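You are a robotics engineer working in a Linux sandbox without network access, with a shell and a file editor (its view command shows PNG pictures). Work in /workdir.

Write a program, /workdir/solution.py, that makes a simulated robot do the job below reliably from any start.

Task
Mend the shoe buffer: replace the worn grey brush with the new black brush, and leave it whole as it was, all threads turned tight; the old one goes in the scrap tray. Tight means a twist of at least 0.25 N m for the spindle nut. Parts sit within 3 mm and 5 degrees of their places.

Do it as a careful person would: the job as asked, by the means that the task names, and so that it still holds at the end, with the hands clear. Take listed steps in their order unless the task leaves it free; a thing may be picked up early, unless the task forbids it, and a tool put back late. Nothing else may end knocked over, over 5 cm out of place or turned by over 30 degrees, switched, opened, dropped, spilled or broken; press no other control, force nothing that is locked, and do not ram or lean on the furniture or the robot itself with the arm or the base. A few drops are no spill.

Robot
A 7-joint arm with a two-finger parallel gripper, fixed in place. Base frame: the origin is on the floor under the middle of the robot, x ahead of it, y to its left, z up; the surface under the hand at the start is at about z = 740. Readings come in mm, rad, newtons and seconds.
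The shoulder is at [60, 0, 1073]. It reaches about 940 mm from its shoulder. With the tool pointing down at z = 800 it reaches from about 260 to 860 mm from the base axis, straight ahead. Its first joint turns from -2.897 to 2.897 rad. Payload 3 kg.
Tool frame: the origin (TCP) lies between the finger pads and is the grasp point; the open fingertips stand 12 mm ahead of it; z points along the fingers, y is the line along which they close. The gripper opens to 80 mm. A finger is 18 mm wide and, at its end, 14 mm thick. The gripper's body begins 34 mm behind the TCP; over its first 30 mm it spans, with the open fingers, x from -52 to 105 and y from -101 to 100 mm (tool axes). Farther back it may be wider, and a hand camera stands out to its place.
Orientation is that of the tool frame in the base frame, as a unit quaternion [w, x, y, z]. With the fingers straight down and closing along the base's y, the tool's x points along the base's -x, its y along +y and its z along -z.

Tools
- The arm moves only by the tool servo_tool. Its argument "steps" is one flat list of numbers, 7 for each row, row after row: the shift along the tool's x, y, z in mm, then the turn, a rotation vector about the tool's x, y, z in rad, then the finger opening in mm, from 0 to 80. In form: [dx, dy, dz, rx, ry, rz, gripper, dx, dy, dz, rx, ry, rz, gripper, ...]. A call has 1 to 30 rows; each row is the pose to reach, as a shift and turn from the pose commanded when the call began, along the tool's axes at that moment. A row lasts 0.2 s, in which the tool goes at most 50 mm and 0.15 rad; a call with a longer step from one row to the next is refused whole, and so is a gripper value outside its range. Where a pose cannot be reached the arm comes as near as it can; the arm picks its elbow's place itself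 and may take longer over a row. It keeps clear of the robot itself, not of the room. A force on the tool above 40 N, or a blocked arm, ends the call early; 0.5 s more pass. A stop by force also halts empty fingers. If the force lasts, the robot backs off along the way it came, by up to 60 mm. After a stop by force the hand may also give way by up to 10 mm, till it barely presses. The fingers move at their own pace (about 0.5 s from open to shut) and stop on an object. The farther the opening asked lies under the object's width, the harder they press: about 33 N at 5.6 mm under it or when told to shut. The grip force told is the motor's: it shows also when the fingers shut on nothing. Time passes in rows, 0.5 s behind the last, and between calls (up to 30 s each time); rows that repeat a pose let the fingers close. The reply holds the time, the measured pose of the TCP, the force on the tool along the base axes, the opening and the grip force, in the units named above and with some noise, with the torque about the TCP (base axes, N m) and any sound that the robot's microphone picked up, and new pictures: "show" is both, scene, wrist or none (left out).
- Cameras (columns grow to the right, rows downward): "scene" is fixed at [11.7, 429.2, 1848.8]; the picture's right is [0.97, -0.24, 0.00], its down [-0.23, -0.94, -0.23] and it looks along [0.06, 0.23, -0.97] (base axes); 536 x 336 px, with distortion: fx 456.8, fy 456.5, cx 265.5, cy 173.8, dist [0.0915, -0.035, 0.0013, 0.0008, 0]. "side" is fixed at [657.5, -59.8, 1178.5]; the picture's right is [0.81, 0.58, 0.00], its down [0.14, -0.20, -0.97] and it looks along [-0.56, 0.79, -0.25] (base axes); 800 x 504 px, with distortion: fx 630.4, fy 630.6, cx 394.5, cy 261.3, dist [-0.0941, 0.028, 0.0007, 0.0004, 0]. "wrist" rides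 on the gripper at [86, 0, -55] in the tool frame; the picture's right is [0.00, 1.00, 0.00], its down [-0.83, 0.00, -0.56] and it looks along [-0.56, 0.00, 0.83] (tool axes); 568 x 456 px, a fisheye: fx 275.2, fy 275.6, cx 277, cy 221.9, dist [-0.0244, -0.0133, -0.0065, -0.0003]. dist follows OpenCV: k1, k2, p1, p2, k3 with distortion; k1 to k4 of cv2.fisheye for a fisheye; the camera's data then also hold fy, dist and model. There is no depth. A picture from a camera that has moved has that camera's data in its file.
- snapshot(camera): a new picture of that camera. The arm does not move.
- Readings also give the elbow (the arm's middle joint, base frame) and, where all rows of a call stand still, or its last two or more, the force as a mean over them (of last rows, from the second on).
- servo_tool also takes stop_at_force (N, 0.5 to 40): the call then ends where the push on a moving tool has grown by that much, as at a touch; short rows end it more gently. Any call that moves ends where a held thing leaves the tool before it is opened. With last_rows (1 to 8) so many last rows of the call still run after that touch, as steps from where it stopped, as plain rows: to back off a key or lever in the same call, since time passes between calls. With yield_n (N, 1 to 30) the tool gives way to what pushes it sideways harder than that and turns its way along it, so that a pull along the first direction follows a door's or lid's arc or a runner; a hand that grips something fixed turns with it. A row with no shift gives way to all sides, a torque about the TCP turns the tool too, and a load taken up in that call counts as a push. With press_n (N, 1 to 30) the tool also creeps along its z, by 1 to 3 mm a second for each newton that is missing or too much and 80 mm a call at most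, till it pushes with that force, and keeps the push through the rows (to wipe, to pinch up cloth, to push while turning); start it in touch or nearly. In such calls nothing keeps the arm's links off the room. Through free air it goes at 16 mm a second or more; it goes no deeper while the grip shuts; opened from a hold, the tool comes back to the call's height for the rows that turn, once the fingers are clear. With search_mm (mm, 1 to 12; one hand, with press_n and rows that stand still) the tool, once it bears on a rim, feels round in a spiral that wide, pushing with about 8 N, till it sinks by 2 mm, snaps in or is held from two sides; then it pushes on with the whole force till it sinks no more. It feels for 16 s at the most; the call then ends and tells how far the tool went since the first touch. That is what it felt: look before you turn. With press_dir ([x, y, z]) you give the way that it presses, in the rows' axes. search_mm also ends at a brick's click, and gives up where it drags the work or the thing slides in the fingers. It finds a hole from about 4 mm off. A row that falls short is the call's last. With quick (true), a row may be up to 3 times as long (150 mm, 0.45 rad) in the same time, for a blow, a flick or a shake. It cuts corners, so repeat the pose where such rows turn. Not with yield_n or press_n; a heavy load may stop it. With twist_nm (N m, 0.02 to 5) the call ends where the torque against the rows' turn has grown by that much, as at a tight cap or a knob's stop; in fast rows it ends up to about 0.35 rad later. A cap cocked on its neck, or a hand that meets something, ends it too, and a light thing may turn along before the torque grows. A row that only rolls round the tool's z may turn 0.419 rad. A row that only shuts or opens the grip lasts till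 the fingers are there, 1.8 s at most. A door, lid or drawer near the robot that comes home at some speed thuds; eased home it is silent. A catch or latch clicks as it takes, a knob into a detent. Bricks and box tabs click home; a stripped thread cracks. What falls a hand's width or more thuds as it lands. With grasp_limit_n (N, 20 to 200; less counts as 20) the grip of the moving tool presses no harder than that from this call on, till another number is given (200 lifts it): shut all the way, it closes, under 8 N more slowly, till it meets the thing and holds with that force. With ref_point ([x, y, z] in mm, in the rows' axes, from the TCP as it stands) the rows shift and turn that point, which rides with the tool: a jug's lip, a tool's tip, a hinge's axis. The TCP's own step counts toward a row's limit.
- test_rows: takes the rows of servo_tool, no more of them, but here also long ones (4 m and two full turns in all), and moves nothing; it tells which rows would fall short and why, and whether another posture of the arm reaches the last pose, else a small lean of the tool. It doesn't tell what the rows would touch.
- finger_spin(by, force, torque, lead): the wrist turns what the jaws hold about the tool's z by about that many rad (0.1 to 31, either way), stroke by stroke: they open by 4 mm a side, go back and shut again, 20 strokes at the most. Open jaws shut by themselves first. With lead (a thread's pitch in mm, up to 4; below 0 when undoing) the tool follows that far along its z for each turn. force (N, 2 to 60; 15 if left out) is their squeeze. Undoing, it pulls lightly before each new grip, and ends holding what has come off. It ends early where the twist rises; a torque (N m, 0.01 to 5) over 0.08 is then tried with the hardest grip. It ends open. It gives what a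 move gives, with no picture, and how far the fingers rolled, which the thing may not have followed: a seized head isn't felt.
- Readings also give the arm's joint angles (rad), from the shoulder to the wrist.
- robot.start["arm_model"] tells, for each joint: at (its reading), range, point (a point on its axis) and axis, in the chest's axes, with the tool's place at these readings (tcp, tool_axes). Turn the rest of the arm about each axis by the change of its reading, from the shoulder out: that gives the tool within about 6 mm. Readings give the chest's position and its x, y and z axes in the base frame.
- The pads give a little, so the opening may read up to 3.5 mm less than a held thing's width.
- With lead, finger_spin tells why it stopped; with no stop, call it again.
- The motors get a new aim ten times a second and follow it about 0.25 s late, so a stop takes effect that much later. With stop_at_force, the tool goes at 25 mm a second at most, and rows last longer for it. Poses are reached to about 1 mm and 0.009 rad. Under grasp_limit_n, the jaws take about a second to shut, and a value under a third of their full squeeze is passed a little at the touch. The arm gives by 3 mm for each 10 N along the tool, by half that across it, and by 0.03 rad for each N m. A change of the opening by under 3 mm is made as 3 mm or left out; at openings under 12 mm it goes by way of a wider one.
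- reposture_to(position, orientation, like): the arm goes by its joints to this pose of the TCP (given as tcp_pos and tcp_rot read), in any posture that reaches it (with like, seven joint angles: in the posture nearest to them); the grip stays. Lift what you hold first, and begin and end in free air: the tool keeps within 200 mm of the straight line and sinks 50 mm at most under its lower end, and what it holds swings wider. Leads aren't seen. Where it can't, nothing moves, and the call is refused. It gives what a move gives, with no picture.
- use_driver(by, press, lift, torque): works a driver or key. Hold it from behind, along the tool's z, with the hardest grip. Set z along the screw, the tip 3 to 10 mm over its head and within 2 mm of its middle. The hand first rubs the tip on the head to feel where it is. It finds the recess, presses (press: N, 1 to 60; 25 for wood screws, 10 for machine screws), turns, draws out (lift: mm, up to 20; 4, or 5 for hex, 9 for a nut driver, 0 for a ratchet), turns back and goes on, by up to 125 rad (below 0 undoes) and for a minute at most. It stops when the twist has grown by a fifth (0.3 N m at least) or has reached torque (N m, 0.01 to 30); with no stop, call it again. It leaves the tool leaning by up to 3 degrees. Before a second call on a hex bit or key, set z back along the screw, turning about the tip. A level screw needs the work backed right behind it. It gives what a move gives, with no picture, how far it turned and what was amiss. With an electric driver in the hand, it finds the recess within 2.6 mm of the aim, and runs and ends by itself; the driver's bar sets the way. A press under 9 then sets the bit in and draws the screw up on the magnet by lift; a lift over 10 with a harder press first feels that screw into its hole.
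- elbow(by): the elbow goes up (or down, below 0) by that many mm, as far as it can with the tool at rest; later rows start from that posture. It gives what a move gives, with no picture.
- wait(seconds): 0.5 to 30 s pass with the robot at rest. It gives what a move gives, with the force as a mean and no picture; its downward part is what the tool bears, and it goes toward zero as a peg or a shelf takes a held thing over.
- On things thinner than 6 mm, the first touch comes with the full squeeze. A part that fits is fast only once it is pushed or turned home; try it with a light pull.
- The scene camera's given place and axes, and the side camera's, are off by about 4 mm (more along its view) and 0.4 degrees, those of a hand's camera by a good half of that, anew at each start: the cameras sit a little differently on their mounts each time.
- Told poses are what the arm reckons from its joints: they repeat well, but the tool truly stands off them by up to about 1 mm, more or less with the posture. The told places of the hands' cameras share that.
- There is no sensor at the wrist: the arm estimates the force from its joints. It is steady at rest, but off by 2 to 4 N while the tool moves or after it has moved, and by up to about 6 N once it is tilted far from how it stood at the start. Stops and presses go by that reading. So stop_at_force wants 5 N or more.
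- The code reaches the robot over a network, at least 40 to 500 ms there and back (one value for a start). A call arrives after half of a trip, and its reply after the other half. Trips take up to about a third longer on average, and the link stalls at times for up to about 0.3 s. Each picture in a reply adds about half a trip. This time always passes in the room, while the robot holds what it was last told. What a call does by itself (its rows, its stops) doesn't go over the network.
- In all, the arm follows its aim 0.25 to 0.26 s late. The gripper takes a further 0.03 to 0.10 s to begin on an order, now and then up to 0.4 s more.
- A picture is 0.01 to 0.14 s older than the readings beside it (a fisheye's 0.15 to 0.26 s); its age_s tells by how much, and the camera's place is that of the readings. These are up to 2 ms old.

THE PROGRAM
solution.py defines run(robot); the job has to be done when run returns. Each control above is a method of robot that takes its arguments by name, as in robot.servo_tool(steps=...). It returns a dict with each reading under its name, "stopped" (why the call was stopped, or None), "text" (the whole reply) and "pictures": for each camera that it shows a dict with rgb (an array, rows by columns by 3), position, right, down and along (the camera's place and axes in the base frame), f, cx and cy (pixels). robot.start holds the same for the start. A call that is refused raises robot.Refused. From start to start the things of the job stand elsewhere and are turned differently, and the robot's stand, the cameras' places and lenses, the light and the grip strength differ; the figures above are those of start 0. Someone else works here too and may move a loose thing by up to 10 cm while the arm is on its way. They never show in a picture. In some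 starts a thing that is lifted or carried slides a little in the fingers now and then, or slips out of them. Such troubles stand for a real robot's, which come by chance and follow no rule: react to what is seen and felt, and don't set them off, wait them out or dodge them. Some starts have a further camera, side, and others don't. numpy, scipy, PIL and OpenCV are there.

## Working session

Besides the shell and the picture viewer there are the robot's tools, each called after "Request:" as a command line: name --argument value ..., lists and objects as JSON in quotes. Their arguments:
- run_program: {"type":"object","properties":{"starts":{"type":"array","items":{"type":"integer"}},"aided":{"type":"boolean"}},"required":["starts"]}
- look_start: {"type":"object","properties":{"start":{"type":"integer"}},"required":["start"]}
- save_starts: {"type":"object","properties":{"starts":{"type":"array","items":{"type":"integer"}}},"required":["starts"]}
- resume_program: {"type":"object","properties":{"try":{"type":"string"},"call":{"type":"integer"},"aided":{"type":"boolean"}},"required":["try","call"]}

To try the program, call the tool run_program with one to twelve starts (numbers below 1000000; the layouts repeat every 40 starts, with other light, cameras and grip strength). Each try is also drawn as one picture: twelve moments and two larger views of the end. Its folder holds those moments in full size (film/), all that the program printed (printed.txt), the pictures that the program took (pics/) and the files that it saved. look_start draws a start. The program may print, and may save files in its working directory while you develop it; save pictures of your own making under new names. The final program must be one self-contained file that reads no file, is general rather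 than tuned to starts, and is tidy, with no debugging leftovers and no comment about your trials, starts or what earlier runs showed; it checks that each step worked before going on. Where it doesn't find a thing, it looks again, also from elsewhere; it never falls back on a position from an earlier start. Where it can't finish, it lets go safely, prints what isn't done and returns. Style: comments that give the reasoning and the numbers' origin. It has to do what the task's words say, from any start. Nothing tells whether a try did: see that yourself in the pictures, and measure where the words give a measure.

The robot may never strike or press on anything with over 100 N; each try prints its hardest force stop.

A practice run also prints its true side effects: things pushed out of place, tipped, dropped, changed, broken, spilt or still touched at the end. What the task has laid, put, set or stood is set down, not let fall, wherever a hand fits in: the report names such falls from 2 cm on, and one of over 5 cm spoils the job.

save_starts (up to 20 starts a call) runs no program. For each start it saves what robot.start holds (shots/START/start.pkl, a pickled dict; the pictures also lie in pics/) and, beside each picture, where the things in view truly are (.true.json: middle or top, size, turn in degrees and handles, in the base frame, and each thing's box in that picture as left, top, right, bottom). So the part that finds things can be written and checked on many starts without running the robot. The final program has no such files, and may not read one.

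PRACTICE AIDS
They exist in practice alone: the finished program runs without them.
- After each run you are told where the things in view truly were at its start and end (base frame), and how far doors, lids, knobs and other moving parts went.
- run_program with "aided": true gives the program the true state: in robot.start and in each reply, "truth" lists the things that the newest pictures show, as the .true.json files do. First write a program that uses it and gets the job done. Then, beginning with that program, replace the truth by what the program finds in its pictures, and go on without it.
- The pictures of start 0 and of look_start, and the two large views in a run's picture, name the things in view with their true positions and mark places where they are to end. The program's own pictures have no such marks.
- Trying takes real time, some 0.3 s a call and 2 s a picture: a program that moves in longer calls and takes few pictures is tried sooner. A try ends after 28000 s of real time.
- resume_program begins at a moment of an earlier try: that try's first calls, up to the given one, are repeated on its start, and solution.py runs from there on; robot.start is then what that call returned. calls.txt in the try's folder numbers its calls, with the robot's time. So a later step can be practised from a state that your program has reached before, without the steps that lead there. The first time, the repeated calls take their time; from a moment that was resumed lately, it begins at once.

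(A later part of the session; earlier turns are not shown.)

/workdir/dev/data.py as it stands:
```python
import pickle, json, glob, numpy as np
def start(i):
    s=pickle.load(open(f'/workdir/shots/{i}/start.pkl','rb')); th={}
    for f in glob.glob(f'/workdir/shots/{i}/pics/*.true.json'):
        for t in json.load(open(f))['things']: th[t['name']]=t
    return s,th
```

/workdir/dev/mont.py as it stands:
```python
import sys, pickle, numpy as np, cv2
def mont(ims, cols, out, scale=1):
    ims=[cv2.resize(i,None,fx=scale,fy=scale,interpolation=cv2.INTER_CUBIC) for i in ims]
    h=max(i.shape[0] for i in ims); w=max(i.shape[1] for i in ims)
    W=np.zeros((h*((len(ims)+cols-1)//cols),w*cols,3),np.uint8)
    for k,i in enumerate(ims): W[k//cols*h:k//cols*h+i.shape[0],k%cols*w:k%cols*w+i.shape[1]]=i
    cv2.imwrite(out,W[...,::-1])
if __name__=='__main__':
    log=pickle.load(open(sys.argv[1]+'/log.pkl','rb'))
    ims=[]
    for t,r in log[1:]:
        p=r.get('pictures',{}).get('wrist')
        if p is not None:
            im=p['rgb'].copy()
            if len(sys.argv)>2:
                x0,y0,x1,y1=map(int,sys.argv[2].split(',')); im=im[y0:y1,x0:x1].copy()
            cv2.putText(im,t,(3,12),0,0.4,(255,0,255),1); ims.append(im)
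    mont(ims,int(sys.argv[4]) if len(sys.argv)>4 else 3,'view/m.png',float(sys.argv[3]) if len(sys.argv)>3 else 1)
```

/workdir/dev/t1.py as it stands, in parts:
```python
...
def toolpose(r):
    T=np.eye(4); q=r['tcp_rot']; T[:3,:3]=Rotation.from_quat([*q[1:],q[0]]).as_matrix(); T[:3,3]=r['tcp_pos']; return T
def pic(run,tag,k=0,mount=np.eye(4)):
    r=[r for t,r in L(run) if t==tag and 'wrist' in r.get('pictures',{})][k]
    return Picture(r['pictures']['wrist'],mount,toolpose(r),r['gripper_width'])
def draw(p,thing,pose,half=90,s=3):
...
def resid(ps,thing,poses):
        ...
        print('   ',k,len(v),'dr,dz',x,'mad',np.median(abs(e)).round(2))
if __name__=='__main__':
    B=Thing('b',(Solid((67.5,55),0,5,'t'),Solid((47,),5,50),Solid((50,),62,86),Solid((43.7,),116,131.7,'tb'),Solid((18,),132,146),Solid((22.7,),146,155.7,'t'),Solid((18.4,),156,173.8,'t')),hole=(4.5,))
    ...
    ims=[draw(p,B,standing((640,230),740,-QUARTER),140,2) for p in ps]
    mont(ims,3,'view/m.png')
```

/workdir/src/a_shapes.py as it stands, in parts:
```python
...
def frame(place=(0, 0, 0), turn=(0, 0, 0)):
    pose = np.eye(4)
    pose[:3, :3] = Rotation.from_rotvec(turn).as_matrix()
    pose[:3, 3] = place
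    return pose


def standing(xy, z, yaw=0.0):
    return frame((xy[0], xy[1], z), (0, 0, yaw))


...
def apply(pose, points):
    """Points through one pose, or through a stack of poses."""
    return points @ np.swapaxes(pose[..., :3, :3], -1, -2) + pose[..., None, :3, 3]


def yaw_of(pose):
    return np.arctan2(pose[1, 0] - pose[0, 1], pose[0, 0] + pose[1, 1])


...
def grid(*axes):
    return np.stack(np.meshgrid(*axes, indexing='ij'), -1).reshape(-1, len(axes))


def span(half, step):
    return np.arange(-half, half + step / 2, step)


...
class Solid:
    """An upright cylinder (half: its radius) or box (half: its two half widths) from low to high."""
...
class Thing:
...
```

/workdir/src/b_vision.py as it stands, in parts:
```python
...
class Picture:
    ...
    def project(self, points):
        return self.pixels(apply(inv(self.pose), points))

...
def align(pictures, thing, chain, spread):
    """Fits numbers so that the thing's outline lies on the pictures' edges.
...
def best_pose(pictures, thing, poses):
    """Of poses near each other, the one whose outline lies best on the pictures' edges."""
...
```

Request:
run_program --starts '[0,5,12,13,15,20]' --aided true

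```text
start 0: the program ran to its end; ended at 34 s after 14 calls; force stops 0; side effects: none; picture: runs/012_start0/film.png
truly, at the start (base frame, mm): black brush middle [271.0, 790.0, 759.0], turned 78.0 degrees; spindle spacer middle [70.0, 690.0, 848.0], turned 0.0 degrees; polishing disc middle [70.0, 690.0, 871.0], turned 0.0 degrees; clamp plate middle [70.0, 690.0, 891.0], turned 0.0 degrees; spindle nut middle [70.0, 690.0, 905.0], turned 0.0 degrees; worn grey brush middle [70.0, 690.0, 821.0], turned 0.0 degrees; scrap top [260.0, 615.0, 744.0], turned 0.0 degrees
truly, at the end (base frame, mm): black brush middle [271.0, 790.0, 759.0], turned 78.0 degrees; spindle spacer middle [70.0, 690.0, 848.0], turned 0.0 degrees; polishing disc middle [70.0, 690.0, 871.0], turned 0.0 degrees; clamp plate middle [70.0, 690.0, 891.0], turned 0.0 degrees; spindle nut middle [70.0, 690.0, 905.0], turned 0.0 degrees; worn grey brush middle [70.0, 690.0, 821.0], turned 0.0 degrees; scrap top [260.0, 615.0, 744.0], turned 0.0 degrees; scrap tray middle [260.0, 615.0, 752.0], turned 0.0 degrees
v t 3.8 p [  69.6  689.5 1060.5] yaw 89.1 z [-0. -3.] F [0.4, 0.9, -0.6] M [-0.17, -0.05, 0.06] w 70.0 0.0 
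v t 7.5 p [ 69.8 690.7 989.8] yaw -0.8 z [2. 4.] F [0.2, 0.4, 0.6] M [0.0, -0.02, 0.15] w 70.0 0.1 
v t 9.1 p [ 69.8 690.2 940.4] yaw -0.8 z [-4. -2.] F [1.8, 0.3, -0.2] M [-0.02, 0.04, 0.08] w 70.0 0.0 
v t 12.7 p [ 70.4 689.7 939.4] yaw 89.1 z [ 3. -0.] F [1.0, 0.8, 0.7] M [-0.22, 0.06, 0.05] w 70.0 0.0 
v t 16.4 p [ 69.8 689.7 939.8] yaw 179.1 z [2. 4.] F [0.6, 1.9, -0.8] M [-0.22, -0.05, 0.13] w 70.0 0.0 
v t 20.0 p [ 70.3 690.  940.3] yaw 269.5 z [-1. -1.] F [0.7, 0.4, -0.6] M [-0.08, -0.07, 0.07] w 70.0 0.1 
v t 21.6 p [ 69.9 690.1 989.9] yaw 269.0 z [-3.  0.] F [1.3, 1.0, -1.0] M [-0.12, 0.04, 0.07] w 70.0 0.0 
v t 24.4 p [ 69.7 690.4 990.7] yaw 234.1 z [457. 636.] F [0.0, 0.1, 0.4] M [-0.03, 0.02, -0.08] w 70.0 0.1 
v t 26.1 p [ 70.7 689.5 934.6] yaw 234.2 z [464. 634.] F [1.6, 1.1, 0.8] M [-0.19, 0.13, -0.1] w 70.0 0.1 
[1.065, 0.525, 0.579, 1.927, -1.606, 0.644, -1.267] [126.0, 213.2, 1312.0]
home t 29.3 p [  67.7  479.9 1098. ] yaw 234.4 z [456. 640.] F [-0.2, 2.4, -0.1] M [-0.29, 0.01, -0.35] w 70.0 0.1 
[1.11, -0.487, 0.466, 2.658, -0.723, 0.353, -1.876] [-9.8, -58.1, 1387.1]
rep t 32.6 p [  66.7  479.9 1099.5] yaw 89.0 z [ 1. -1.] F [0.4, 0.6, -1.5] M [-0.05, -0.14, 0.08] w 70.0 0.1 
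[np.float64(1.5563045877293966), -0.2, 0, 2.0, 0, 1.1, 0] clock: 32.6
tcp_pos: [66.7, 479.9, 1099.5]
tcp_rot: [0.0, -0.701, 0.713, -0.001]
contact_force: [0.4, 0.6, -1.5]
moment: [-0.05, -0.14, 0.08]
gripper_width: 70.0
gripper_force: 0.1
joint angles: [1.477, -0.223, 0.075, 2.243, 0.017, 1.122, -0.012]
elbow: [55.0, 11.1, 1399.1]
chest position: [-0.1, -0.0, 1072.9]
chest axes: [[1.0, 0.0, 0.0], [0.0, 1.0, 0.0], [0.0, 0.0, 1.0]]
rep t 33.9 p [  67.1  480.1 1099.6] yaw 89.2 z [ 1. -1.] F [1.7, 0.4, -0.8] M [-0.03, 0.08, 0.01] w 70.0 0.0 
[np.float64(1.0563045877293966), -0.2, 0.6, 2.0, 0, 1.1, 0] clock: 33.9
tcp_pos: [67.1, 480.1, 1099.6]
tcp_rot: [0.0, -0.702, 0.712, -0.001]
contact_force: [1.7, 0.4, -0.8]
moment: [-0.03, 0.08, 0.01]
gripper_width: 70.0
gripper_force: 0.0
joint angles: [1.162, -0.241, 0.37, 2.243, 0.093, 1.126, -0.075]
elbow: [32.1, 11.2, 1398.0]
chest position: [-0.1, -0.0, 1072.9]
chest axes: [[1.0, 0.0, 0.0], [0.0, 1.0, 0.0], [0.0, 0.0, 1.0]]

start 5: the program ran to its end; ended at 36 s after 14 calls; force stops 0; side effects: none; picture: runs/012_start5/film.png
truly, at the start (base frame, mm): black brush middle [749.0, 262.0, 759.0], turned -109.0 degrees; spindle spacer middle [640.0, 380.0, 848.0], turned -90.0 degrees; polishing disc middle [640.0, 380.0, 871.0], turned -90.0 degrees; clamp plate middle [640.0, 380.0, 891.0], turned -90.0 degrees; spindle nut middle [640.0, 380.0, 905.0], turned -90.0 degrees; worn grey brush middle [640.0, 380.0, 821.0], turned -90.0 degrees; scrap top [565.0, 190.0, 744.0], turned -90.0 degrees
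truly, at the end (base frame, mm): black brush middle [749.0, 262.0, 759.0], turned -109.0 degrees; spindle spacer middle [640.0, 380.0, 848.0], turned -90.0 degrees; polishing disc middle [640.0, 380.0, 871.0], turned -90.0 degrees; clamp plate middle [640.0, 380.0, 891.0], turned -90.0 degrees; spindle nut middle [640.0, 380.0, 905.0], turned -90.0 degrees; worn grey brush middle [640.0, 380.0, 821.0], turned -90.0 degrees; scrap top [565.0, 190.0, 744.0], turned -90.0 degrees; scrap tray middle [565.0, 190.0, 752.0], turned -90.0 degrees
v t 3.9 p [ 639.9  379.7 1059.8] yaw 33.0 z [2. 1.] F [-0.7, -0.5, -1.5] M [0.16, -0.04, 0.11] w 70.0 0.0 
v t 7.8 p [640.4 379.7 990.5] yaw -56.7 z [-4.  0.] F [-1.6, 1.7, -0.6] M [0.01, -0.03, 0.18] w 70.0 0.0 
v t 9.6 p [639.6 380.3 939.4] yaw -56.7 z [5. 2.] F [-1.0, -1.1, -1.7] M [0.2, 0.03, 0.23] w 70.0 0.0 
v t 13.4 p [640.3 379.7 939.8] yaw 33.2 z [ 3. -3.] F [-1.8, 2.2, -3.1] M [-0.09, -0.04, 0.21] w 70.0 0.0 
v t 17.2 p [640.5 380.3 940.6] yaw 123.2 z [0. 4.] F [-1.9, 1.0, -0.8] M [0.12, -0.05, 0.15] w 70.0 0.1 
v t 21.0 p [640.  380.  940.2] yaw 213.2 z [ 1. -4.] F [-1.7, 0.2, 0.1] M [0.03, -0.05, 0.13] w 70.0 0.2 
v t 22.8 p [639.9 379.8 989.6] yaw 213.2 z [-8. -0.] F [-1.6, 1.1, -2.8] M [-0.02, -0.12, -0.02] w 70.0 0.1 
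v t 25.8 p [640.3 379.8 990.2] yaw 178.3 z [786. -20.] F [-0.8, 0.5, 0.1] M [-0.08, 0.0, 0.0] w 70.0 0.0 
v t 27.6 p [640.  379.8 934.7] yaw 178.3 z [786. -20.] F [-1.2, 0.6, -0.4] M [-0.12, -0.11, 0.03] w 70.0 0.2 
[0.148, 0.517, 0.51, 1.915, -1.581, 0.611, -1.267] [270.1, 71.9, 1312.1]
home t 31.1 p [ 461.5  262.7 1100.2] yaw 178.0 z [788. -28.] F [-0.1, -2.0, -3.0] M [0.08, -0.06, 0.22] w 70.0 0.1 
[0.173, -0.482, 0.431, 2.651, -0.757, 0.379, -1.848] [-25.0, 20.0, 1388.0]
rep t 34.5 p [ 461.   263.3 1099.8] yaw 33.4 z [-2. -1.] F [-2.2, -1.2, -0.7] M [0.22, -0.35, 0.19] w 70.0 0.1 
[np.float64(0.5800027742076809), -0.2, 0, 2.0, 0, 1.1, 0] clock: 34.5
tcp_pos: [461.0, 263.3, 1099.8]
tcp_rot: [-0.001, -0.287, 0.958, 0.0]
contact_force: [-2.2, -1.2, -0.7]
moment: [0.22, -0.35, 0.19]
gripper_width: 70.0
gripper_force: 0.1
joint angles: [0.511, -0.223, 0.065, 2.244, 0.017, 1.124, -0.014]
elbow: [65.9, 10.0, 1399.0]
chest position: [-0.0, -0.1, 1073.2]
chest axes: [[1.0, 0.0, 0.0], [0.0, 1.0, 0.0], [0.0, 0.0, 1.0]]
rep t 36.0 p [ 461.3  262.9 1099.9] yaw 33.4 z [-2. -1.] F [-3.2, -0.2, -2.2] M [0.12, -0.24, 0.15] w 70.0 0.1 
[np.float64(0.08000277420768087), -0.2, 0.6, 2.0, 0, 1.1, 0] clock: 36.0
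tcp_pos: [461.3, 262.9, 1099.9]
tcp_rot: [-0.001, -0.287, 0.958, 0.0]
contact_force: [-3.2, -0.2, -2.2]
moment: [0.12, -0.24, 0.15]
gripper_width: 70.0
gripper_force: 0.1
joint angles: [0.171, -0.241, 0.382, 2.243, 0.099, 1.127, -0.082]
elbow: [52.9, 30.0, 1398.1]
chest position: [-0.0, 0.0, 1073.2]
chest axes: [[1.0, 0.0, 0.0], [0.0, 1.0, 0.0], [0.0, 0.0, 1.0]]

start 12: the program ran to its end; ended at 33 s after 14 calls; force stops 0; side effects: none; picture: runs/012_start12/film.png
truly, at the start (base frame, mm): black brush middle [765.0, 341.0, 759.0], turned -171.0 degrees; spindle spacer middle [640.0, 380.0, 848.0], turned -90.0 degrees; polishing disc middle [640.0, 380.0, 871.0], turned -90.0 degrees; clamp plate middle [640.0, 380.0, 891.0], turned -90.0 degrees; spindle nut middle [640.0, 380.0, 905.0], turned -90.0 degrees; worn grey brush middle [640.0, 380.0, 821.0], turned -90.0 degrees; scrap top [565.0, 190.0, 744.0], turned -90.0 degrees
truly, at the end (base frame, mm): black brush middle [765.0, 341.0, 759.0], turned -171.0 degrees; spindle spacer middle [640.0, 380.0, 848.0], turned -90.0 degrees; polishing disc middle [640.0, 380.0, 871.0], turned -90.0 degrees; clamp plate middle [640.0, 380.0, 891.0], turned -90.0 degrees; spindle nut middle [640.0, 380.0, 905.0], turned -90.0 degrees; worn grey brush middle [640.0, 380.0, 821.0], turned -90.0 degrees; scrap top [565.0, 190.0, 744.0], turned -90.0 degrees; scrap tray middle [565.0, 190.0, 752.0], turned -90.0 degrees
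v t 3.2 p [ 640.3  380.4 1060.2] yaw 33.2 z [0. 0.] F [-0.8, 1.3, 1.1] M [-0.48, -0.09, -0.17] w 70.0 0.1 
v t 6.9 p [639.7 379.5 990. ] yaw -56.7 z [-2.  1.] F [-0.6, 0.8, 1.9] M [-0.32, 0.0, 0.01] w 70.0 0.1 
v t 8.5 p [640.2 380.1 939.7] yaw -56.7 z [-1. -2.] F [-0.3, 0.2, 1.1] M [-0.25, -0.04, 0.01] w 70.0 0.1 
v t 12.1 p [640.1 380.4 940.5] yaw 33.1 z [-1. -2.] F [-1.6, 0.3, 1.3] M [-0.19, -0.02, -0.12] w 70.0 0.2 
v t 15.7 p [639.4 379.3 939.8] yaw 123.2 z [4. 3.] F [-1.2, 0.5, 1.4] M [-0.29, 0.01, -0.18] w 70.0 0.1 
v t 19.3 p [640.8 380.7 939.7] yaw 213.2 z [3. 3.] F [-0.8, 2.0, 0.5] M [-0.35, 0.07, -0.12] w 70.0 0.0 
v t 20.9 p [640.1 380.2 989.8] yaw 213.2 z [-3. -5.] F [0.2, 1.3, 2.3] M [-0.32, 0.1, -0.05] w 70.0 0.1 
v t 23.8 p [639.2 380.  990.4] yaw 178.5 z [784. -14.] F [-1.0, 0.6, 2.7] M [-0.17, 0.45, -0.04] w 70.0 0.0 
v t 25.4 p [640.9 379.6 934.4] yaw 178.0 z [788. -30.] F [-0.6, 0.1, 0.4] M [-0.07, 0.34, -0.11] w 70.0 0.2 
[0.688, 0.464, -0.112, 1.92, -1.358, 0.398, -1.3] [232.0, 128.9, 1318.9]
home t 28.6 p [ 462.4  262.5 1100.2] yaw 178.1 z [784. -23.] F [-2.8, 2.1, -1.9] M [-0.34, -0.09, -0.17] w 70.0 0.0 
[0.721, -0.428, -0.086, 2.608, -1.075, 0.553, -1.646] [21.8, -42.1, 1395.2]
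rep t 31.5 p [ 461.5  263.2 1099.3] yaw 32.9 z [1. 4.] F [-1.2, -0.2, 1.3] M [-0.12, -0.15, -0.13] w 70.0 0.1 
[np.float64(0.5800027742076809), -0.2, 0, 2.0, 0, 1.1, 0] clock: 31.5
tcp_pos: [461.5, 263.2, 1099.3]
tcp_rot: [0.001, -0.283, 0.959, 0.002]
contact_force: [-1.2, -0.2, 1.3]
moment: [-0.12, -0.15, -0.13]
gripper_width: 70.0
gripper_force: 0.1
joint angles: [0.532, -0.225, 0.044, 2.246, 0.014, 1.115, -0.005]
elbow: [66.8, 8.2, 1399.0]
chest position: [-0.1, -0.1, 1073.0]
chest axes: [[1.0, 0.0, 0.0], [0.0, 1.0, 0.0], [0.0, 0.0, 1.0]]
rep t 32.9 p [ 461.5  263.1 1099.7] yaw 33.1 z [1. 2.] F [-1.8, 0.9, 2.3] M [-0.18, -0.25, -0.05] w 70.0 0.1 
[np.float64(0.08000277420768087), -0.2, 0.6, 2.0, 0, 1.1, 0] clock: 32.9
tcp_pos: [461.5, 263.1, 1099.7]
tcp_rot: [0.001, -0.285, 0.959, 0.001]
contact_force: [-1.8, 0.9, 2.3]
moment: [-0.18, -0.25, -0.05]
gripper_width: 70.0
gripper_force: 0.1
joint angles: [0.175, -0.244, 0.379, 2.246, 0.101, 1.121, -0.079]
elbow: [53.2, 29.8, 1397.9]
chest position: [-0.1, -0.1, 1073.0]
chest axes: [[1.0, 0.0, 0.0], [0.0, 1.0, 0.0], [0.0, 0.0, 1.0]]

start 13: the program ran to its end; ended at 34 s after 14 calls; force stops 0; side effects: none; picture: runs/012_start13/film.png
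truly, at the start (base frame, mm): black brush middle [885.0, -82.0, 759.0], turned -66.0 degrees; spindle spacer middle [740.0, 180.0, 848.0], turned -90.0 degrees; polishing disc middle [740.0, 180.0, 871.0], turned -90.0 degrees; clamp plate middle [740.0, 180.0, 891.0], turned -90.0 degrees; spindle nut middle [740.0, 180.0, 905.0], turned -90.0 degrees; worn grey brush middle [740.0, 180.0, 821.0], turned -90.0 degrees; scrap top [665.0, -10.0, 744.0], turned -90.0 degrees
truly, at the end (base frame, mm): black brush middle [885.0, -82.0, 759.0], turned -66.0 degrees; spindle spacer middle [740.0, 180.0, 848.0], turned -90.0 degrees; polishing disc middle [740.0, 180.0, 871.0], turned -90.0 degrees; clamp plate middle [740.0, 180.0, 891.0], turned -90.0 degrees; spindle nut middle [740.0, 180.0, 905.0], turned -90.0 degrees; worn grey brush middle [740.0, 180.0, 821.0], turned -90.0 degrees; scrap top [665.0, -10.0, 744.0], turned -90.0 degrees; scrap tray middle [665.0, -10.0, 752.0], turned -90.0 degrees
v t 3.2 p [ 740.1  180.1 1060.2] yaw 14.6 z [0. 0.] F [1.4, 0.9, 1.2] M [-0.19, 0.14, -0.01] w 70.0 0.1 
v t 7.0 p [740.  180.1 989.9] yaw -74.7 z [-0.  3.] F [1.8, 1.4, 0.5] M [-0.28, 0.11, 0.01] w 70.0 0.1 
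v t 8.6 p [740.1 180.4 940. ] yaw -75.2 z [1. 2.] F [-0.3, 0.4, 1.8] M [-0.18, -0.07, 0.0] w 70.0 0.0 
v t 12.3 p [740.3 179.6 940.1] yaw 14.7 z [ 2. -4.] F [2.5, 0.4, 1.9] M [-0.12, 0.25, -0.01] w 70.0 0.1 
v t 16.0 p [739.4 179.8 940.2] yaw 104.7 z [1. 2.] F [-0.1, 1.5, 1.5] M [-0.19, -0.13, -0.18] w 70.0 0.2 
v t 19.7 p [740.3 179.8 940. ] yaw 194.9 z [-8. -1.] F [2.1, 0.7, 1.5] M [-0.12, 0.22, 0.01] w 70.0 0.0 
v t 21.4 p [739.5 180.8 990.1] yaw 194.9 z [6. 1.] F [0.6, 0.1, 0.5] M [-0.04, -0.04, -0.1] w 70.0 0.1 
v t 24.2 p [740.7 179.6 989.6] yaw 159.8 z [ 735. -273.] F [1.3, -0.8, 1.0] M [-0.05, 0.16, 0.01] w 70.0 0.1 
v t 25.9 p [739.3 179.9 934.9] yaw 159.8 z [ 735. -273.] F [1.1, 0.9, 2.3] M [-0.17, 0.36, -0.07] w 70.0 0.0 
[0.15, 0.489, 0.136, 1.883, -1.426, 0.483, -1.309] [275.9, 43.9, 1314.3]
home t 29.4 p [ 524.   122.5 1098. ] yaw 159.8 z [ 742. -270.] F [0.6, -1.8, 2.1] M [0.14, 0.11, 0.1] w 70.0 0.1 
[0.157, -0.431, 0.138, 2.625, -0.984, 0.473, -1.693] [1.2, 2.1, 1394.1]
rep t 32.5 p [ 524.1  122.2 1100.3] yaw 14.8 z [4. 1.] F [1.0, 1.0, 2.2] M [-0.17, 0.04, -0.03] w 70.0 0.0 
[np.float64(0.2587708919636976), -0.2, 0, 2.0, 0, 1.1, 0] clock: 32.5
tcp_pos: [524.1, 122.2, 1100.3]
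tcp_rot: [0.002, -0.129, 0.992, 0.0]
contact_force: [1.0, 1.0, 2.2]
moment: [-0.17, 0.04, -0.03]
gripper_width: 70.0
gripper_force: 0.0
joint angles: [0.22, -0.227, 0.035, 2.246, 0.009, 1.119, -0.007]
elbow: [68.1, 4.9, 1399.1]
chest position: [0.1, 0.1, 1073.1]
chest axes: [[1.0, 0.0, 0.0], [0.0, 1.0, 0.0], [0.0, 0.0, 1.0]]
rep t 33.9 p [ 524.   123.  1099.7] yaw 14.9 z [ 4. -1.] F [0.7, 2.5, 1.6] M [-0.27, 0.08, 0.0] w 70.0 0.2 
[np.float64(-0.24122910803630238), -0.2, 0.6, 2.0, 0, 1.1, 0] clock: 33.9
tcp_pos: [524.0, 123.0, 1099.7]
tcp_rot: [0.002, -0.13, 0.992, -0.001]
contact_force: [0.7, 2.5, 1.6]
moment: [-0.27, 0.08, 0.0]
gripper_width: 70.0
gripper_force: 0.2
joint angles: [-0.119, -0.241, 0.354, 2.246, 0.091, 1.121, -0.073]
elbow: [63.0, 28.0, 1398.0]
chest position: [0.1, 0.1, 1073.1]
chest axes: [[1.0, 0.0, 0.0], [0.0, 1.0, 0.0], [0.0, 0.0, 1.0]]

start 15: the program ran to its end; ended at 38 s after 14 calls; force stops 0; side effects: none; picture: runs/012_start15/film.png
truly, at the start (base frame, mm): black brush middle [587.0, -563.0, 759.0], turned -55.0 degrees; polishing disc middle [686.0, -361.0, 871.0], turned -135.0 degrees; clamp plate middle [686.0, -361.0, 891.0], turned -135.0 degrees; spindle nut middle [686.0, -361.0, 905.0], turned -135.0 degrees; worn grey brush middle [686.0, -361.0, 821.0], turned -135.0 degrees; scrap top [498.0, -442.0, 744.0], turned -135.0 degrees
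truly, at the end (base frame, mm): black brush middle [587.0, -563.0, 759.0], turned -55.0 degrees; polishing disc middle [686.0, -361.0, 871.0], turned -135.0 degrees; clamp plate middle [686.0, -361.0, 891.0], turned -135.0 degrees; spindle nut middle [686.0, -361.0, 905.0], turned -135.0 degrees; worn grey brush middle [686.0, -361.0, 821.0], turned -135.0 degrees; scrap top [498.0, -442.0, 744.0], turned -135.0 degrees; scrap tray middle [498.0, -442.0, 752.0], turned -135.0 degrees
v t 3.3 p [ 686.  -361.  1060.3] yaw -29.8 z [-4.  1.] F [1.5, -0.3, 2.2] M [-0.06, 0.0, -0.1] w 70.0 0.1 
v t 7.4 p [ 686.6 -361.   990.2] yaw -120.2 z [4. 0.] F [0.5, -0.7, 3.8] M [0.1, -0.06, -0.04] w 70.0 0.1 
v t 9.4 p [ 685.6 -361.8  940.1] yaw -120.2 z [4. 0.] F [1.2, -0.6, 3.0] M [-0.1, -0.12, -0.05] w 70.0 0.1 
v t 13.3 p [ 686.5 -360.4  939.3] yaw -29.8 z [-3. -3.] F [1.3, -1.8, 2.4] M [0.15, 0.04, -0.13] w 70.0 0.1 
v t 17.3 p [ 686.  -361.2  940.3] yaw 60.0 z [-3. -2.] F [0.2, 0.0, 2.2] M [-0.08, -0.14, 0.03] w 70.0 0.0 
v t 21.2 p [ 685.6 -360.5  939.8] yaw 150.1 z [ 2. -1.] F [1.8, -0.1, 2.9] M [0.11, -0.1, -0.04] w 70.0 0.0 
v t 23.2 p [ 685.8 -361.   990.3] yaw 150.1 z [-0.  6.] F [0.8, -1.9, 1.8] M [0.24, -0.05, -0.05] w 70.0 0.0 
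v t 26.4 p [ 686.  -361.8  989.4] yaw 115.1 z [ 336. -715.] F [2.1, 2.0, 1.9] M [-0.06, 0.0, -0.1] w 70.0 0.1 
v t 28.3 p [ 685.7 -360.5  935.2] yaw 114.5 z [ 325. -709.] F [2.1, 0.4, 1.6] M [0.17, 0.08, -0.19] w 70.0 0.0 
[-0.33, 0.538, -0.213, 1.826, -1.197, 0.367, -1.419] [273.2, -90.9, 1303.0]
home t 32.2 p [ 476.2 -239.4 1099.3] yaw 115.1 z [ 335. -714.] F [1.3, -0.8, 2.7] M [0.11, 0.04, -0.04] w 70.0 0.0 
[-0.288, -0.429, -0.168, 2.604, -1.127, 0.586, -1.611] [1.1, 2.9, 1394.0]
rep t 35.4 p [ 476.1 -239.7 1099.6] yaw -30.0 z [-1. -2.] F [2.1, -0.5, 2.3] M [0.0, 0.06, -0.02] w 70.0 0.0 
[np.float64(-0.5230939138541341), -0.2, 0, 2.0, 0, 1.1, 0] clock: 35.4
tcp_pos: [476.1, -239.7, 1099.6]
tcp_rot: [0.0, 0.259, 0.966, -0.001]
contact_force: [2.1, -0.5, 2.3]
moment: [0.0, 0.06, -0.02]
gripper_width: 70.0
gripper_force: 0.0
joint angles: [-0.51, -0.225, -0.01, 2.246, -0.005, 1.117, 0.005]
elbow: [68.0, -6.0, 1398.9]
chest position: [0.2, 0.1, 1073.0]
chest axes: [[1.0, 0.0, 0.0], [0.0, 1.0, 0.0], [0.0, 0.0, 1.0]]
rep t 37.1 p [ 476.1 -239.9 1100.1] yaw -29.9 z [ 1. -2.] F [1.9, -1.5, 2.3] M [0.1, 0.02, -0.04] w 70.0 0.0 
[np.float64(-1.023093913854134), -0.2, 0.6, 2.0, 0, 1.1, 0] clock: 37.1
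tcp_pos: [476.1, -239.9, 1100.1]
tcp_rot: [0.001, 0.258, 0.966, -0.001]
contact_force: [1.9, -1.5, 2.3]
moment: [0.1, 0.02, -0.04]
gripper_width: 70.0
gripper_force: 0.0
joint angles: [-0.955, -0.246, 0.405, 2.244, 0.105, 1.124, -0.084]
elbow: [85.1, 22.0, 1398.0]
chest position: [0.2, 0.1, 1073.0]
chest axes: [[1.0, 0.0, 0.0], [0.0, 1.0, 0.0], [0.0, 0.0, 1.0]]

start 20: the program ran to its end; ended at 38 s after 14 calls; force stops 0; side effects: none; picture: runs/012_start20/film.png
truly, at the start (base frame, mm): black brush middle [800.0, -50.0, 759.0], turned -11.0 degrees; polishing disc middle [690.0, 180.0, 871.0], turned -90.0 degrees; clamp plate middle [690.0, 180.0, 891.0], turned -90.0 degrees; spindle nut middle [690.0, 180.0, 905.0], turned -90.0 degrees; worn grey brush middle [690.0, 180.0, 821.0], turned -90.0 degrees; scrap top [615.0, -10.0, 744.0], turned -90.0 degrees; scrap tray middle [615.0, -10.0, 752.0], turned -90.0 degrees
truly, at the end (base frame, mm): black brush middle [800.0, -50.0, 759.0], turned -11.0 degrees; polishing disc middle [690.0, 180.0, 871.0], turned -90.0 degrees; clamp plate middle [690.0, 180.0, 891.0], turned -90.0 degrees; spindle nut middle [690.0, 180.0, 905.0], turned -90.0 degrees; worn grey brush middle [690.0, 180.0, 821.0], turned -90.0 degrees; scrap top [615.0, -10.0, 744.0], turned -90.0 degrees; scrap tray middle [615.0, -10.0, 752.0], turned -90.0 degrees
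v t 3.1 p [ 690.   180.1 1059.7] yaw 15.9 z [-4. -1.] F [0.3, 1.3, 0.0] M [-0.12, 0.25, -0.17] w 70.0 0.2 
v t 7.2 p [690.4 180.  990.3] yaw -73.7 z [ 2. -1.] F [-1.4, -0.7, 2.2] M [0.26, -0.03, -0.08] w 70.0 0.0 
v t 9.3 p [690.  180.1 940.4] yaw -74.3 z [ 4. -1.] F [-1.1, 0.2, 0.9] M [0.09, -0.15, 0.03] w 70.0 0.0 
v t 13.4 p [690.  180.1 939.4] yaw 16.1 z [-2.  2.] F [-0.1, 0.3, 1.3] M [0.26, 0.11, -0.11] w 70.0 0.0 
v t 17.4 p [690.3 179.9 940.4] yaw 105.7 z [-3. -0.] F [-0.4, 0.6, 1.2] M [-0.03, 0.15, -0.06] w 70.0 0.2 
v t 21.3 p [689.8 180.2 939.9] yaw 195.9 z [2. 0.] F [0.5, 0.6, 2.8] M [-0.01, 0.07, -0.03] w 70.0 0.0 
v t 23.3 p [689.8 179.4 989.4] yaw 195.9 z [2. 0.] F [-0.9, 0.2, 1.4] M [0.19, 0.03, 0.04] w 70.0 0.0 
v t 26.5 p [689.7 180.6 991. ] yaw 161.3 z [ 741. -249.] F [0.7, 0.9, -2.2] M [0.02, -0.35, -0.05] w 70.0 0.1 
v t 28.5 p [690.1 179.3 934.8] yaw 160.8 z [ 745. -261.] F [-1.9, 1.6, -3.6] M [0.08, -0.39, -0.02] w 70.0 0.2 
[-0.065, 0.396, 0.387, 2.049, -1.587, 0.543, -1.185] [254.0, 19.2, 1335.0]
home t 32.3 p [ 521.9  130.7 1100.6] yaw 161.1 z [ 741. -257.] F [0.8, 0.1, -2.0] M [0.01, -0.16, 0.0] w 70.0 0.0 
[-0.031, -0.461, 0.333, 2.641, -0.826, 0.408, -1.81] [-10.0, 28.9, 1391.1]
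rep t 35.7 p [ 521.   132.2 1100. ] yaw 15.6 z [-2. -2.] F [1.0, -1.6, 2.8] M [0.16, 0.14, -0.14] w 70.0 0.1 
[np.float64(0.27829965900511133), -0.2, 0, 2.0, 0, 1.1, 0] clock: 35.7
tcp_pos: [521.0, 132.2, 1100.0]
tcp_rot: [-0.001, -0.136, 0.991, -0.001]
contact_force: [1.0, -1.6, 2.8]
moment: [0.16, 0.14, -0.14]
gripper_width: 70.0
gripper_force: 0.1
joint angles: [0.243, -0.223, 0.037, 2.244, 0.007, 1.122, 0.002]
elbow: [68.9, 5.0, 1399.1]
chest position: [0.0, 0.1, 1073.1]
chest axes: [[1.0, 0.0, 0.0001], [0.0, 1.0, 0.0], [-0.0001, 0.0, 1.0]]
rep t 37.4 p [ 521.3  131.9 1100.1] yaw 15.7 z [-2. -2.] F [-0.5, 0.0, 2.8] M [0.09, 0.06, 0.23] w 70.0 0.1 
[np.float64(-0.22170034099488867), -0.2, 0.6, 2.0, 0, 1.1, 0] clock: 37.4
tcp_pos: [521.3, 131.9, 1100.1]
tcp_rot: [-0.001, -0.137, 0.991, -0.001]
contact_force: [-0.5, 0.0, 2.8]
moment: [0.09, 0.06, 0.23]
gripper_width: 70.0
gripper_force: 0.1
joint angles: [-0.127, -0.243, 0.382, 2.243, 0.098, 1.127, -0.073]
elbow: [62.9, 31.2, 1398.1]
chest position: [0.0, 0.1, 1073.1]
chest axes: [[1.0, 0.0, 0.0], [0.0, 1.0, 0.0], [0.0, 0.0, 1.0]]
```

```bash
cd /workdir; ls runs src; cat > dev/t2.py <<'EOF'
import sys,pickle,time; sys.path.insert(0,'dev')
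exec(open('dev/t1.py').read().split("if __name__")[0])
def load(k,run='012'):
    log=pickle.load(open(f'runs/{run}_start{k}/log.pkl','rb')); T={t['name']:t for t in log[0][1]['truth']}
    return log,T
def views(log,mount=np.eye(4)): return [Picture(r['pictures']['wrist'],mount,toolpose(r),r['gripper_width']) for t,r in log if t=='v']
def calib(ps,B,pose):
    eye=[inv(p.pose) for p in ps]
    pose=best_pose(ps[:1],B,[frame((*d,0))@pose for d in grid(span(14,1.5),span(14,1.5))])
    def chain(n): 
        P=pose@frame(n[:3],(0,0,n[3])); m=inv(frame(n[4:7],n[7:]))
        return [m@e@P for e in eye]
    return pose,chain
if __name__=='__main__':
    B=Thing('b',(Solid((69,55),0,5,'t'),Solid((47,),5,50),Solid((50,),62,86),Solid((43.7,),116,131.7,'tb'),Solid((18,),132,146),Solid((22.7,),146,155.7,'t'),Solid((18.4,),156,173.8,'t')),hole=(4.5,))
    ims=[]
    for k in (0,5,12,13,15,20):
        log,T=load(k); ps=views(log); n=T['spindle nut']
        pose=standing(n['centre'],740,np.radians(n['yaw']))
        eye=[inv(p.pose) for p in ps]; mount=np.eye(4); t0=time.time()
        for it in range(3):
            def chain(n): 
                P=pose@frame(n[:3],(0,0,n[3])); m=inv(mount@frame(n[4:7],n[7:]))
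                return [m@e@P for e in eye]
            x,share=align(ps,B,chain,[5,5,1,.03,3,3,3,.006,.006,.006])
            pose=pose@frame(x[:3],(0,0,x[3])); mount=mount@frame(x[4:7],x[7:])
        print(k,'share %.2f'%share,'err',pose[:3,3]-[*n['centre'][:2],740],'yaw %.2f'%(np.degrees(yaw_of(pose))-n['yaw']),'mount',mount[:3,3],np.degrees(Rotation.from_matrix(mount[:3,:3]).as_rotvec()),'%.1fs'%(time.time()-t0))
        ps=views(log,mount); resid(ps,B,[pose]*len(ps))
        ims+=[draw(ps[j],B,pose,110,2) for j in (3,8)]
    mont(ims,4,'view/m.png')
EOF
python dev/t2.py
```

```text
runs:
003_start1
004_start1
005_start1
006_start1
007_start1
008_start1
009_start1
010_start1
011_start1
012_start0
012_start12
012_start13
012_start15
012_start20
012_start5

src:
a_shapes.py
b_vision.py
0 share 0.68 err [ 1.28  0.22 -0.18] yaw -0.19 mount [-0.67  1.35 -2.36] [ 0.09  0.09 -0.04] 0.8s
    (np.float64(116.0), np.float64(43.7)) 161 dr,dz [0.03 0.25] mad 0.18
    (np.float64(131.7), np.float64(43.7)) 453 dr,dz [0.22 1.76] mad 0.38
    (np.float64(155.7), np.float64(22.7)) 394 dr,dz [-0.51  0.84] mad 0.47
    (np.float64(173.8), 'hole') 216 dr,dz [-0.1  -0.28] mad 0.33
    (np.float64(173.8), np.float64(18.4)) 535 dr,dz [-0.1   0.06] mad 0.45
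    (np.float64(5.0), 'box', 'x') 143 dr,dz [0.63 0.07] mad 0.25
    (np.float64(5.0), 'box', 'y') 90 dr,dz [-0.32 -0.06] mad 0.28
5 share 0.73 err [-0.49 -0.67  0.7 ] yaw 0.11 mount [-0.89  2.15 -5.24] [-0.11 -0.07  0.06] 0.8s
    (np.float64(116.0), np.float64(43.7)) 161 dr,dz [0.05 0.03] mad 0.22
    (np.float64(131.7), np.float64(43.7)) 474 dr,dz [0.13 1.55] mad 0.35
    (np.float64(155.7), np.float64(22.7)) 400 dr,dz [-0.41  0.43] mad 0.41
    (np.float64(173.8), 'hole') 216 dr,dz [ 0.07 -0.43] mad 0.46
    (np.float64(173.8), np.float64(18.4)) 560 dr,dz [-0.11 -0.29] mad 0.51
    (np.float64(5.0), 'box', 'x') 132 dr,dz [0.59 0.09] mad 0.18
    (np.float64(5.0), 'box', 'y') 114 dr,dz [-0.53  0.21] mad 0.27
12 share 0.68 err [-0.69  0.09 -0.21] yaw -0.10 mount [3.33 1.15 2.06] [-0.35  0.   -0.01] 0.7s
    (np.float64(116.0), np.float64(43.7)) 154 dr,dz [ 0.1  -0.11] mad 0.22
    (np.float64(131.7), np.float64(43.7)) 484 dr,dz [0.23 1.38] mad 0.36
    (np.float64(155.7), np.float64(22.7)) 389 dr,dz [-0.42  0.37] mad 0.44
    (np.float64(173.8), 'hole') 216 dr,dz [-0.07 -0.56] mad 0.52
    (np.float64(173.8), np.float64(18.4)) 560 dr,dz [-0.15 -0.35] mad 0.49
    (np.float64(5.0), 'box', 'x') 127 dr,dz [0.52 0.16] mad 0.19
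    (np.float64(5.0), 'box', 'y') 113 dr,dz [-0.23  0.07] mad 0.2
13 share 0.69 err [-0.96  1.71 -0.54] yaw -0.27 mount [-0.73 -1.43  1.99] [-0.24 -0.11 -0.05] 0.7s
    (np.float64(116.0), np.float64(43.7)) 161 dr,dz [0.02 0.26] mad 0.26
    (np.float64(131.7), np.float64(43.7)) 456 dr,dz [0.18 1.86] mad 0.34
    (np.float64(155.7), np.float64(22.7)) 388 dr,dz [-0.46  0.86] mad 0.48
    (np.float64(173.8), 'hole') 216 dr,dz [-0.1  -0.16] mad 0.34
    (np.float64(173.8), np.float64(18.4)) 544 dr,dz [-0.13  0.01] mad 0.47
    (np.float64(5.0), 'box', 'x') 133 dr,dz [0.46 0.32] mad 0.19
    (np.float64(5.0), 'box', 'y') 95 dr,dz [-0.34 -0.03] mad 0.27
15 share 0.72 err [-0.87  0.75 -0.93] yaw -0.29 mount [ 2.7  -1.23 -2.84] [-0.16 -0.08  0.14] 0.7s
    (np.float64(116.0), np.float64(43.7)) 163 dr,dz [0.05 0.16] mad 0.24
    (np.float64(131.7), np.float64(43.7)) 477 dr,dz [0.2 1.6] mad 0.31
    (np.float64(155.7), np.float64(22.7)) 392 dr,dz [-0.44  0.67] mad 0.44
    (np.float64(173.8), 'hole') 216 dr,dz [-0.1  -0.37] mad 0.32
    (np.float64(173.8), np.float64(18.4)) 560 dr,dz [-0.09 -0.15] mad 0.49
    (np.float64(5.0), 'box', 'x') 141 dr,dz [0.61 0.23] mad 0.22
    (np.float64(5.0), 'box', 'y') 93 dr,dz [-0.17 -0.23] mad 0.28
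20 share 0.73 err [0.62 1.12 0.07] yaw -0.30 mount [ 1.47 -0.67  4.42] [-0.36 -0.22 -0.09] 0.7s
    (np.float64(116.0), np.float64(43.7)) 157 dr,dz [0.02 0.13] mad 0.31
    (np.float64(131.7), np.float64(43.7)) 476 dr,dz [0.16 1.57] mad 0.37
    (np.float64(155.7), np.float64(22.7)) 392 dr,dz [-0.4   0.46] mad 0.48
    (np.float64(173.8), 'hole') 216 dr,dz [-0.06 -0.34] mad 0.37
    (np.float64(173.8), np.float64(18.4)) 559 dr,dz [-0.07 -0.11] mad 0.53
    (np.float64(5.0), 'box', 'x') 134 dr,dz [0.53 0.13] mad 0.22
    (np.float64(5.0), 'box', 'y') 94 dr,dz [-0.25 -0.15] mad 0.18
```

View /workdir/view/m.png

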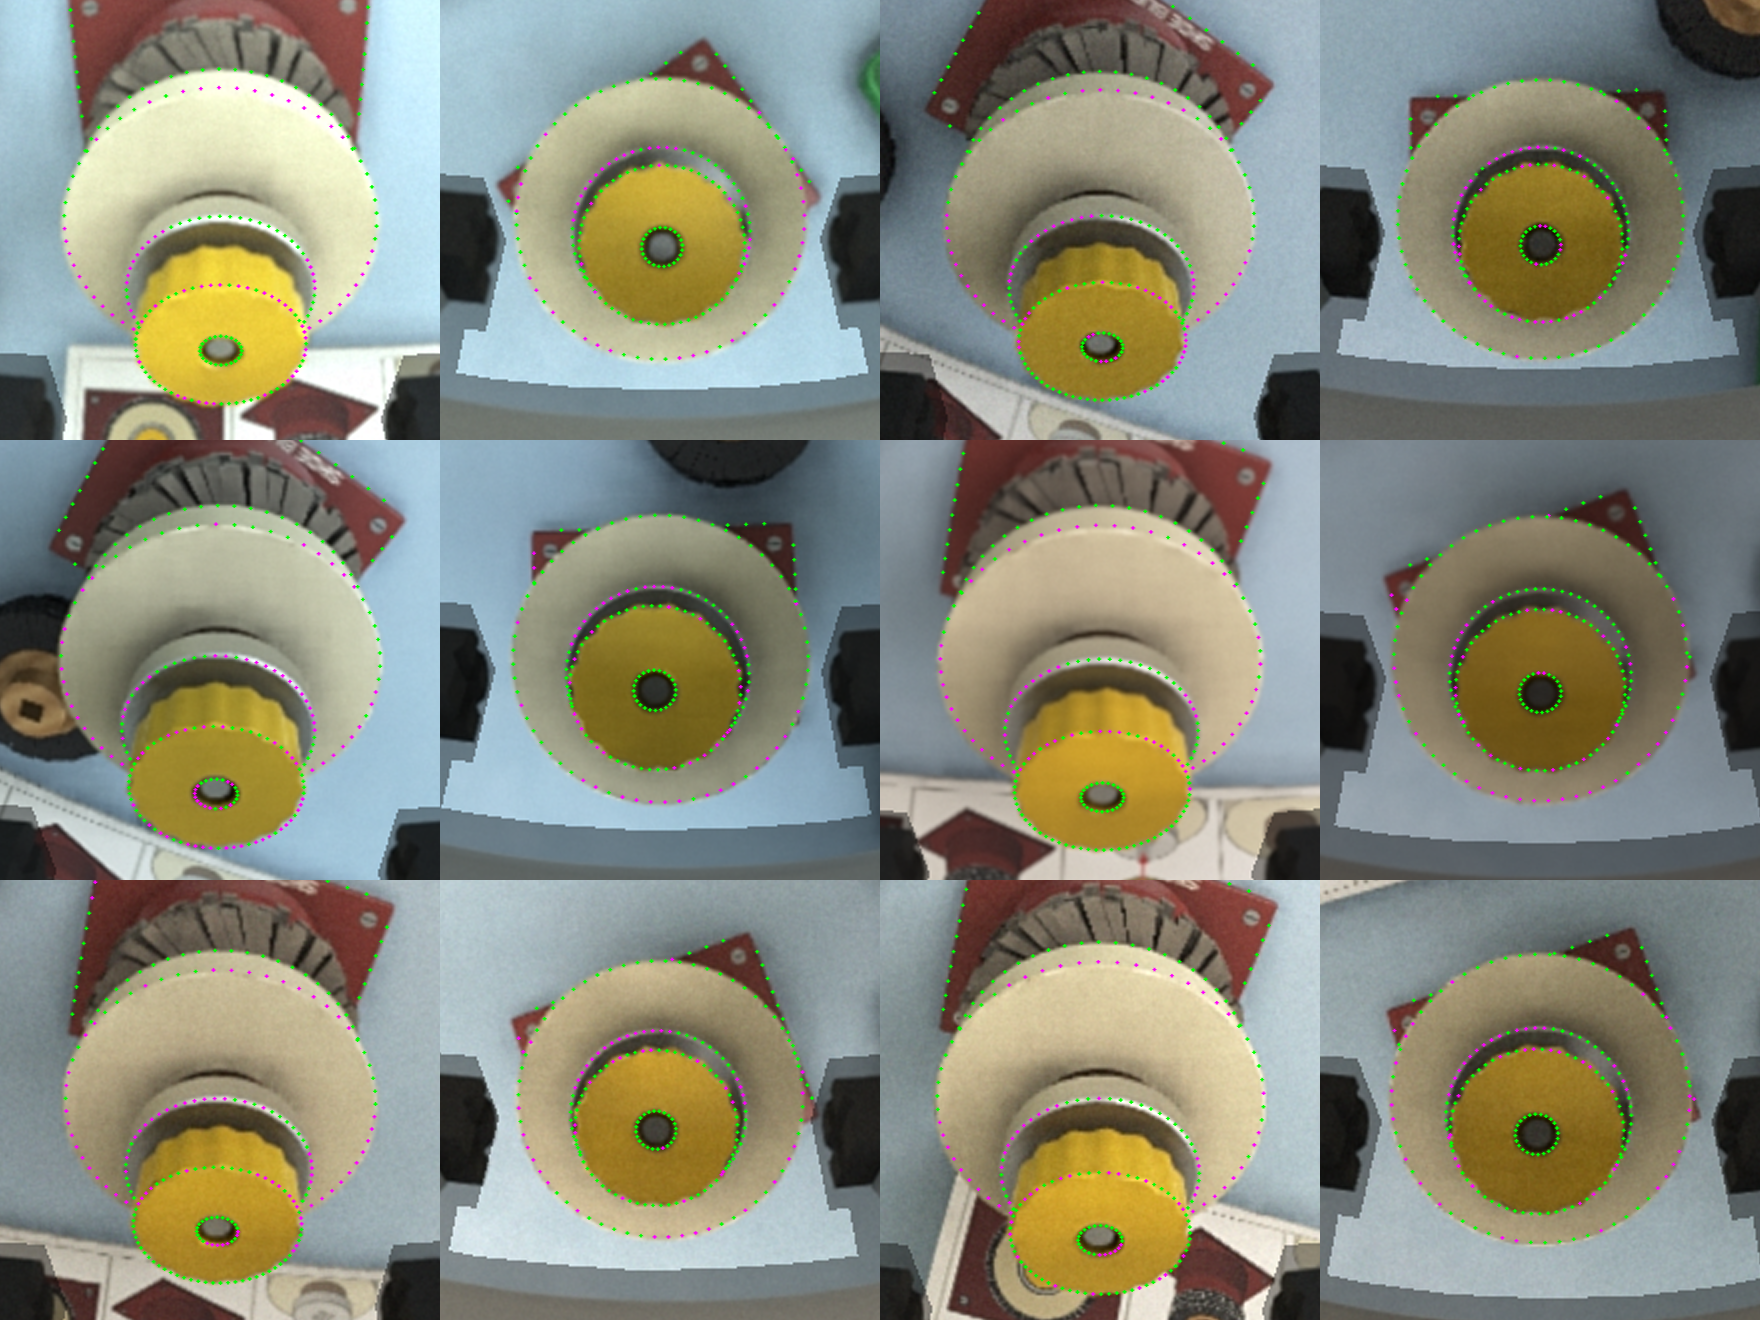

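```bash
cd /workdir; cat > dev/t3.py <<'EOF'
import sys,pickle,time; sys.path.insert(0,'dev')
exec(open('dev/t1.py').read().split("if __name__")[0])
from data import start
from scipy.optimize import least_squares
s,th=start(0); p=Picture(s['pictures']['side'])
uv=np.array([(303,311),(478,354),(345,181),(518,197)],float)
def f(x):
    T=standing(x[:2],740,x[2])@frame(turn=(-x[3],0,0))
    return (p.project(apply(T,np.array([[-x[4],0,0],[x[4],0,0],[-x[4],0,x[5]],[x[4],0,x[5]]])))-uv).ravel()
r=least_squares(f,[0,850,0,.3,200,280]); print(r.x,r.fun)
ims=[]
for k in (0,3,8,12,13,18,20,29,32,33,36,15):
    s,th=start(k); ims.append(s['pictures']['scene']['rgb'])
mont(ims,3,'view/m.png',1.1)
ims=[]
for k in (3,12,13,32,5,26):
    s,th=start(k); ims.append(s['pictures']['side']['rgb'])
mont(ims,2,'view/m2.png',1)
EOF
python dev/t3.py
```

```text
[-34.16 869.27   0.02   0.52 206.91 301.93] [ 0.31  0.24 -0.43 -0.23 -0.38  0.1   0.5  -0.05]
```

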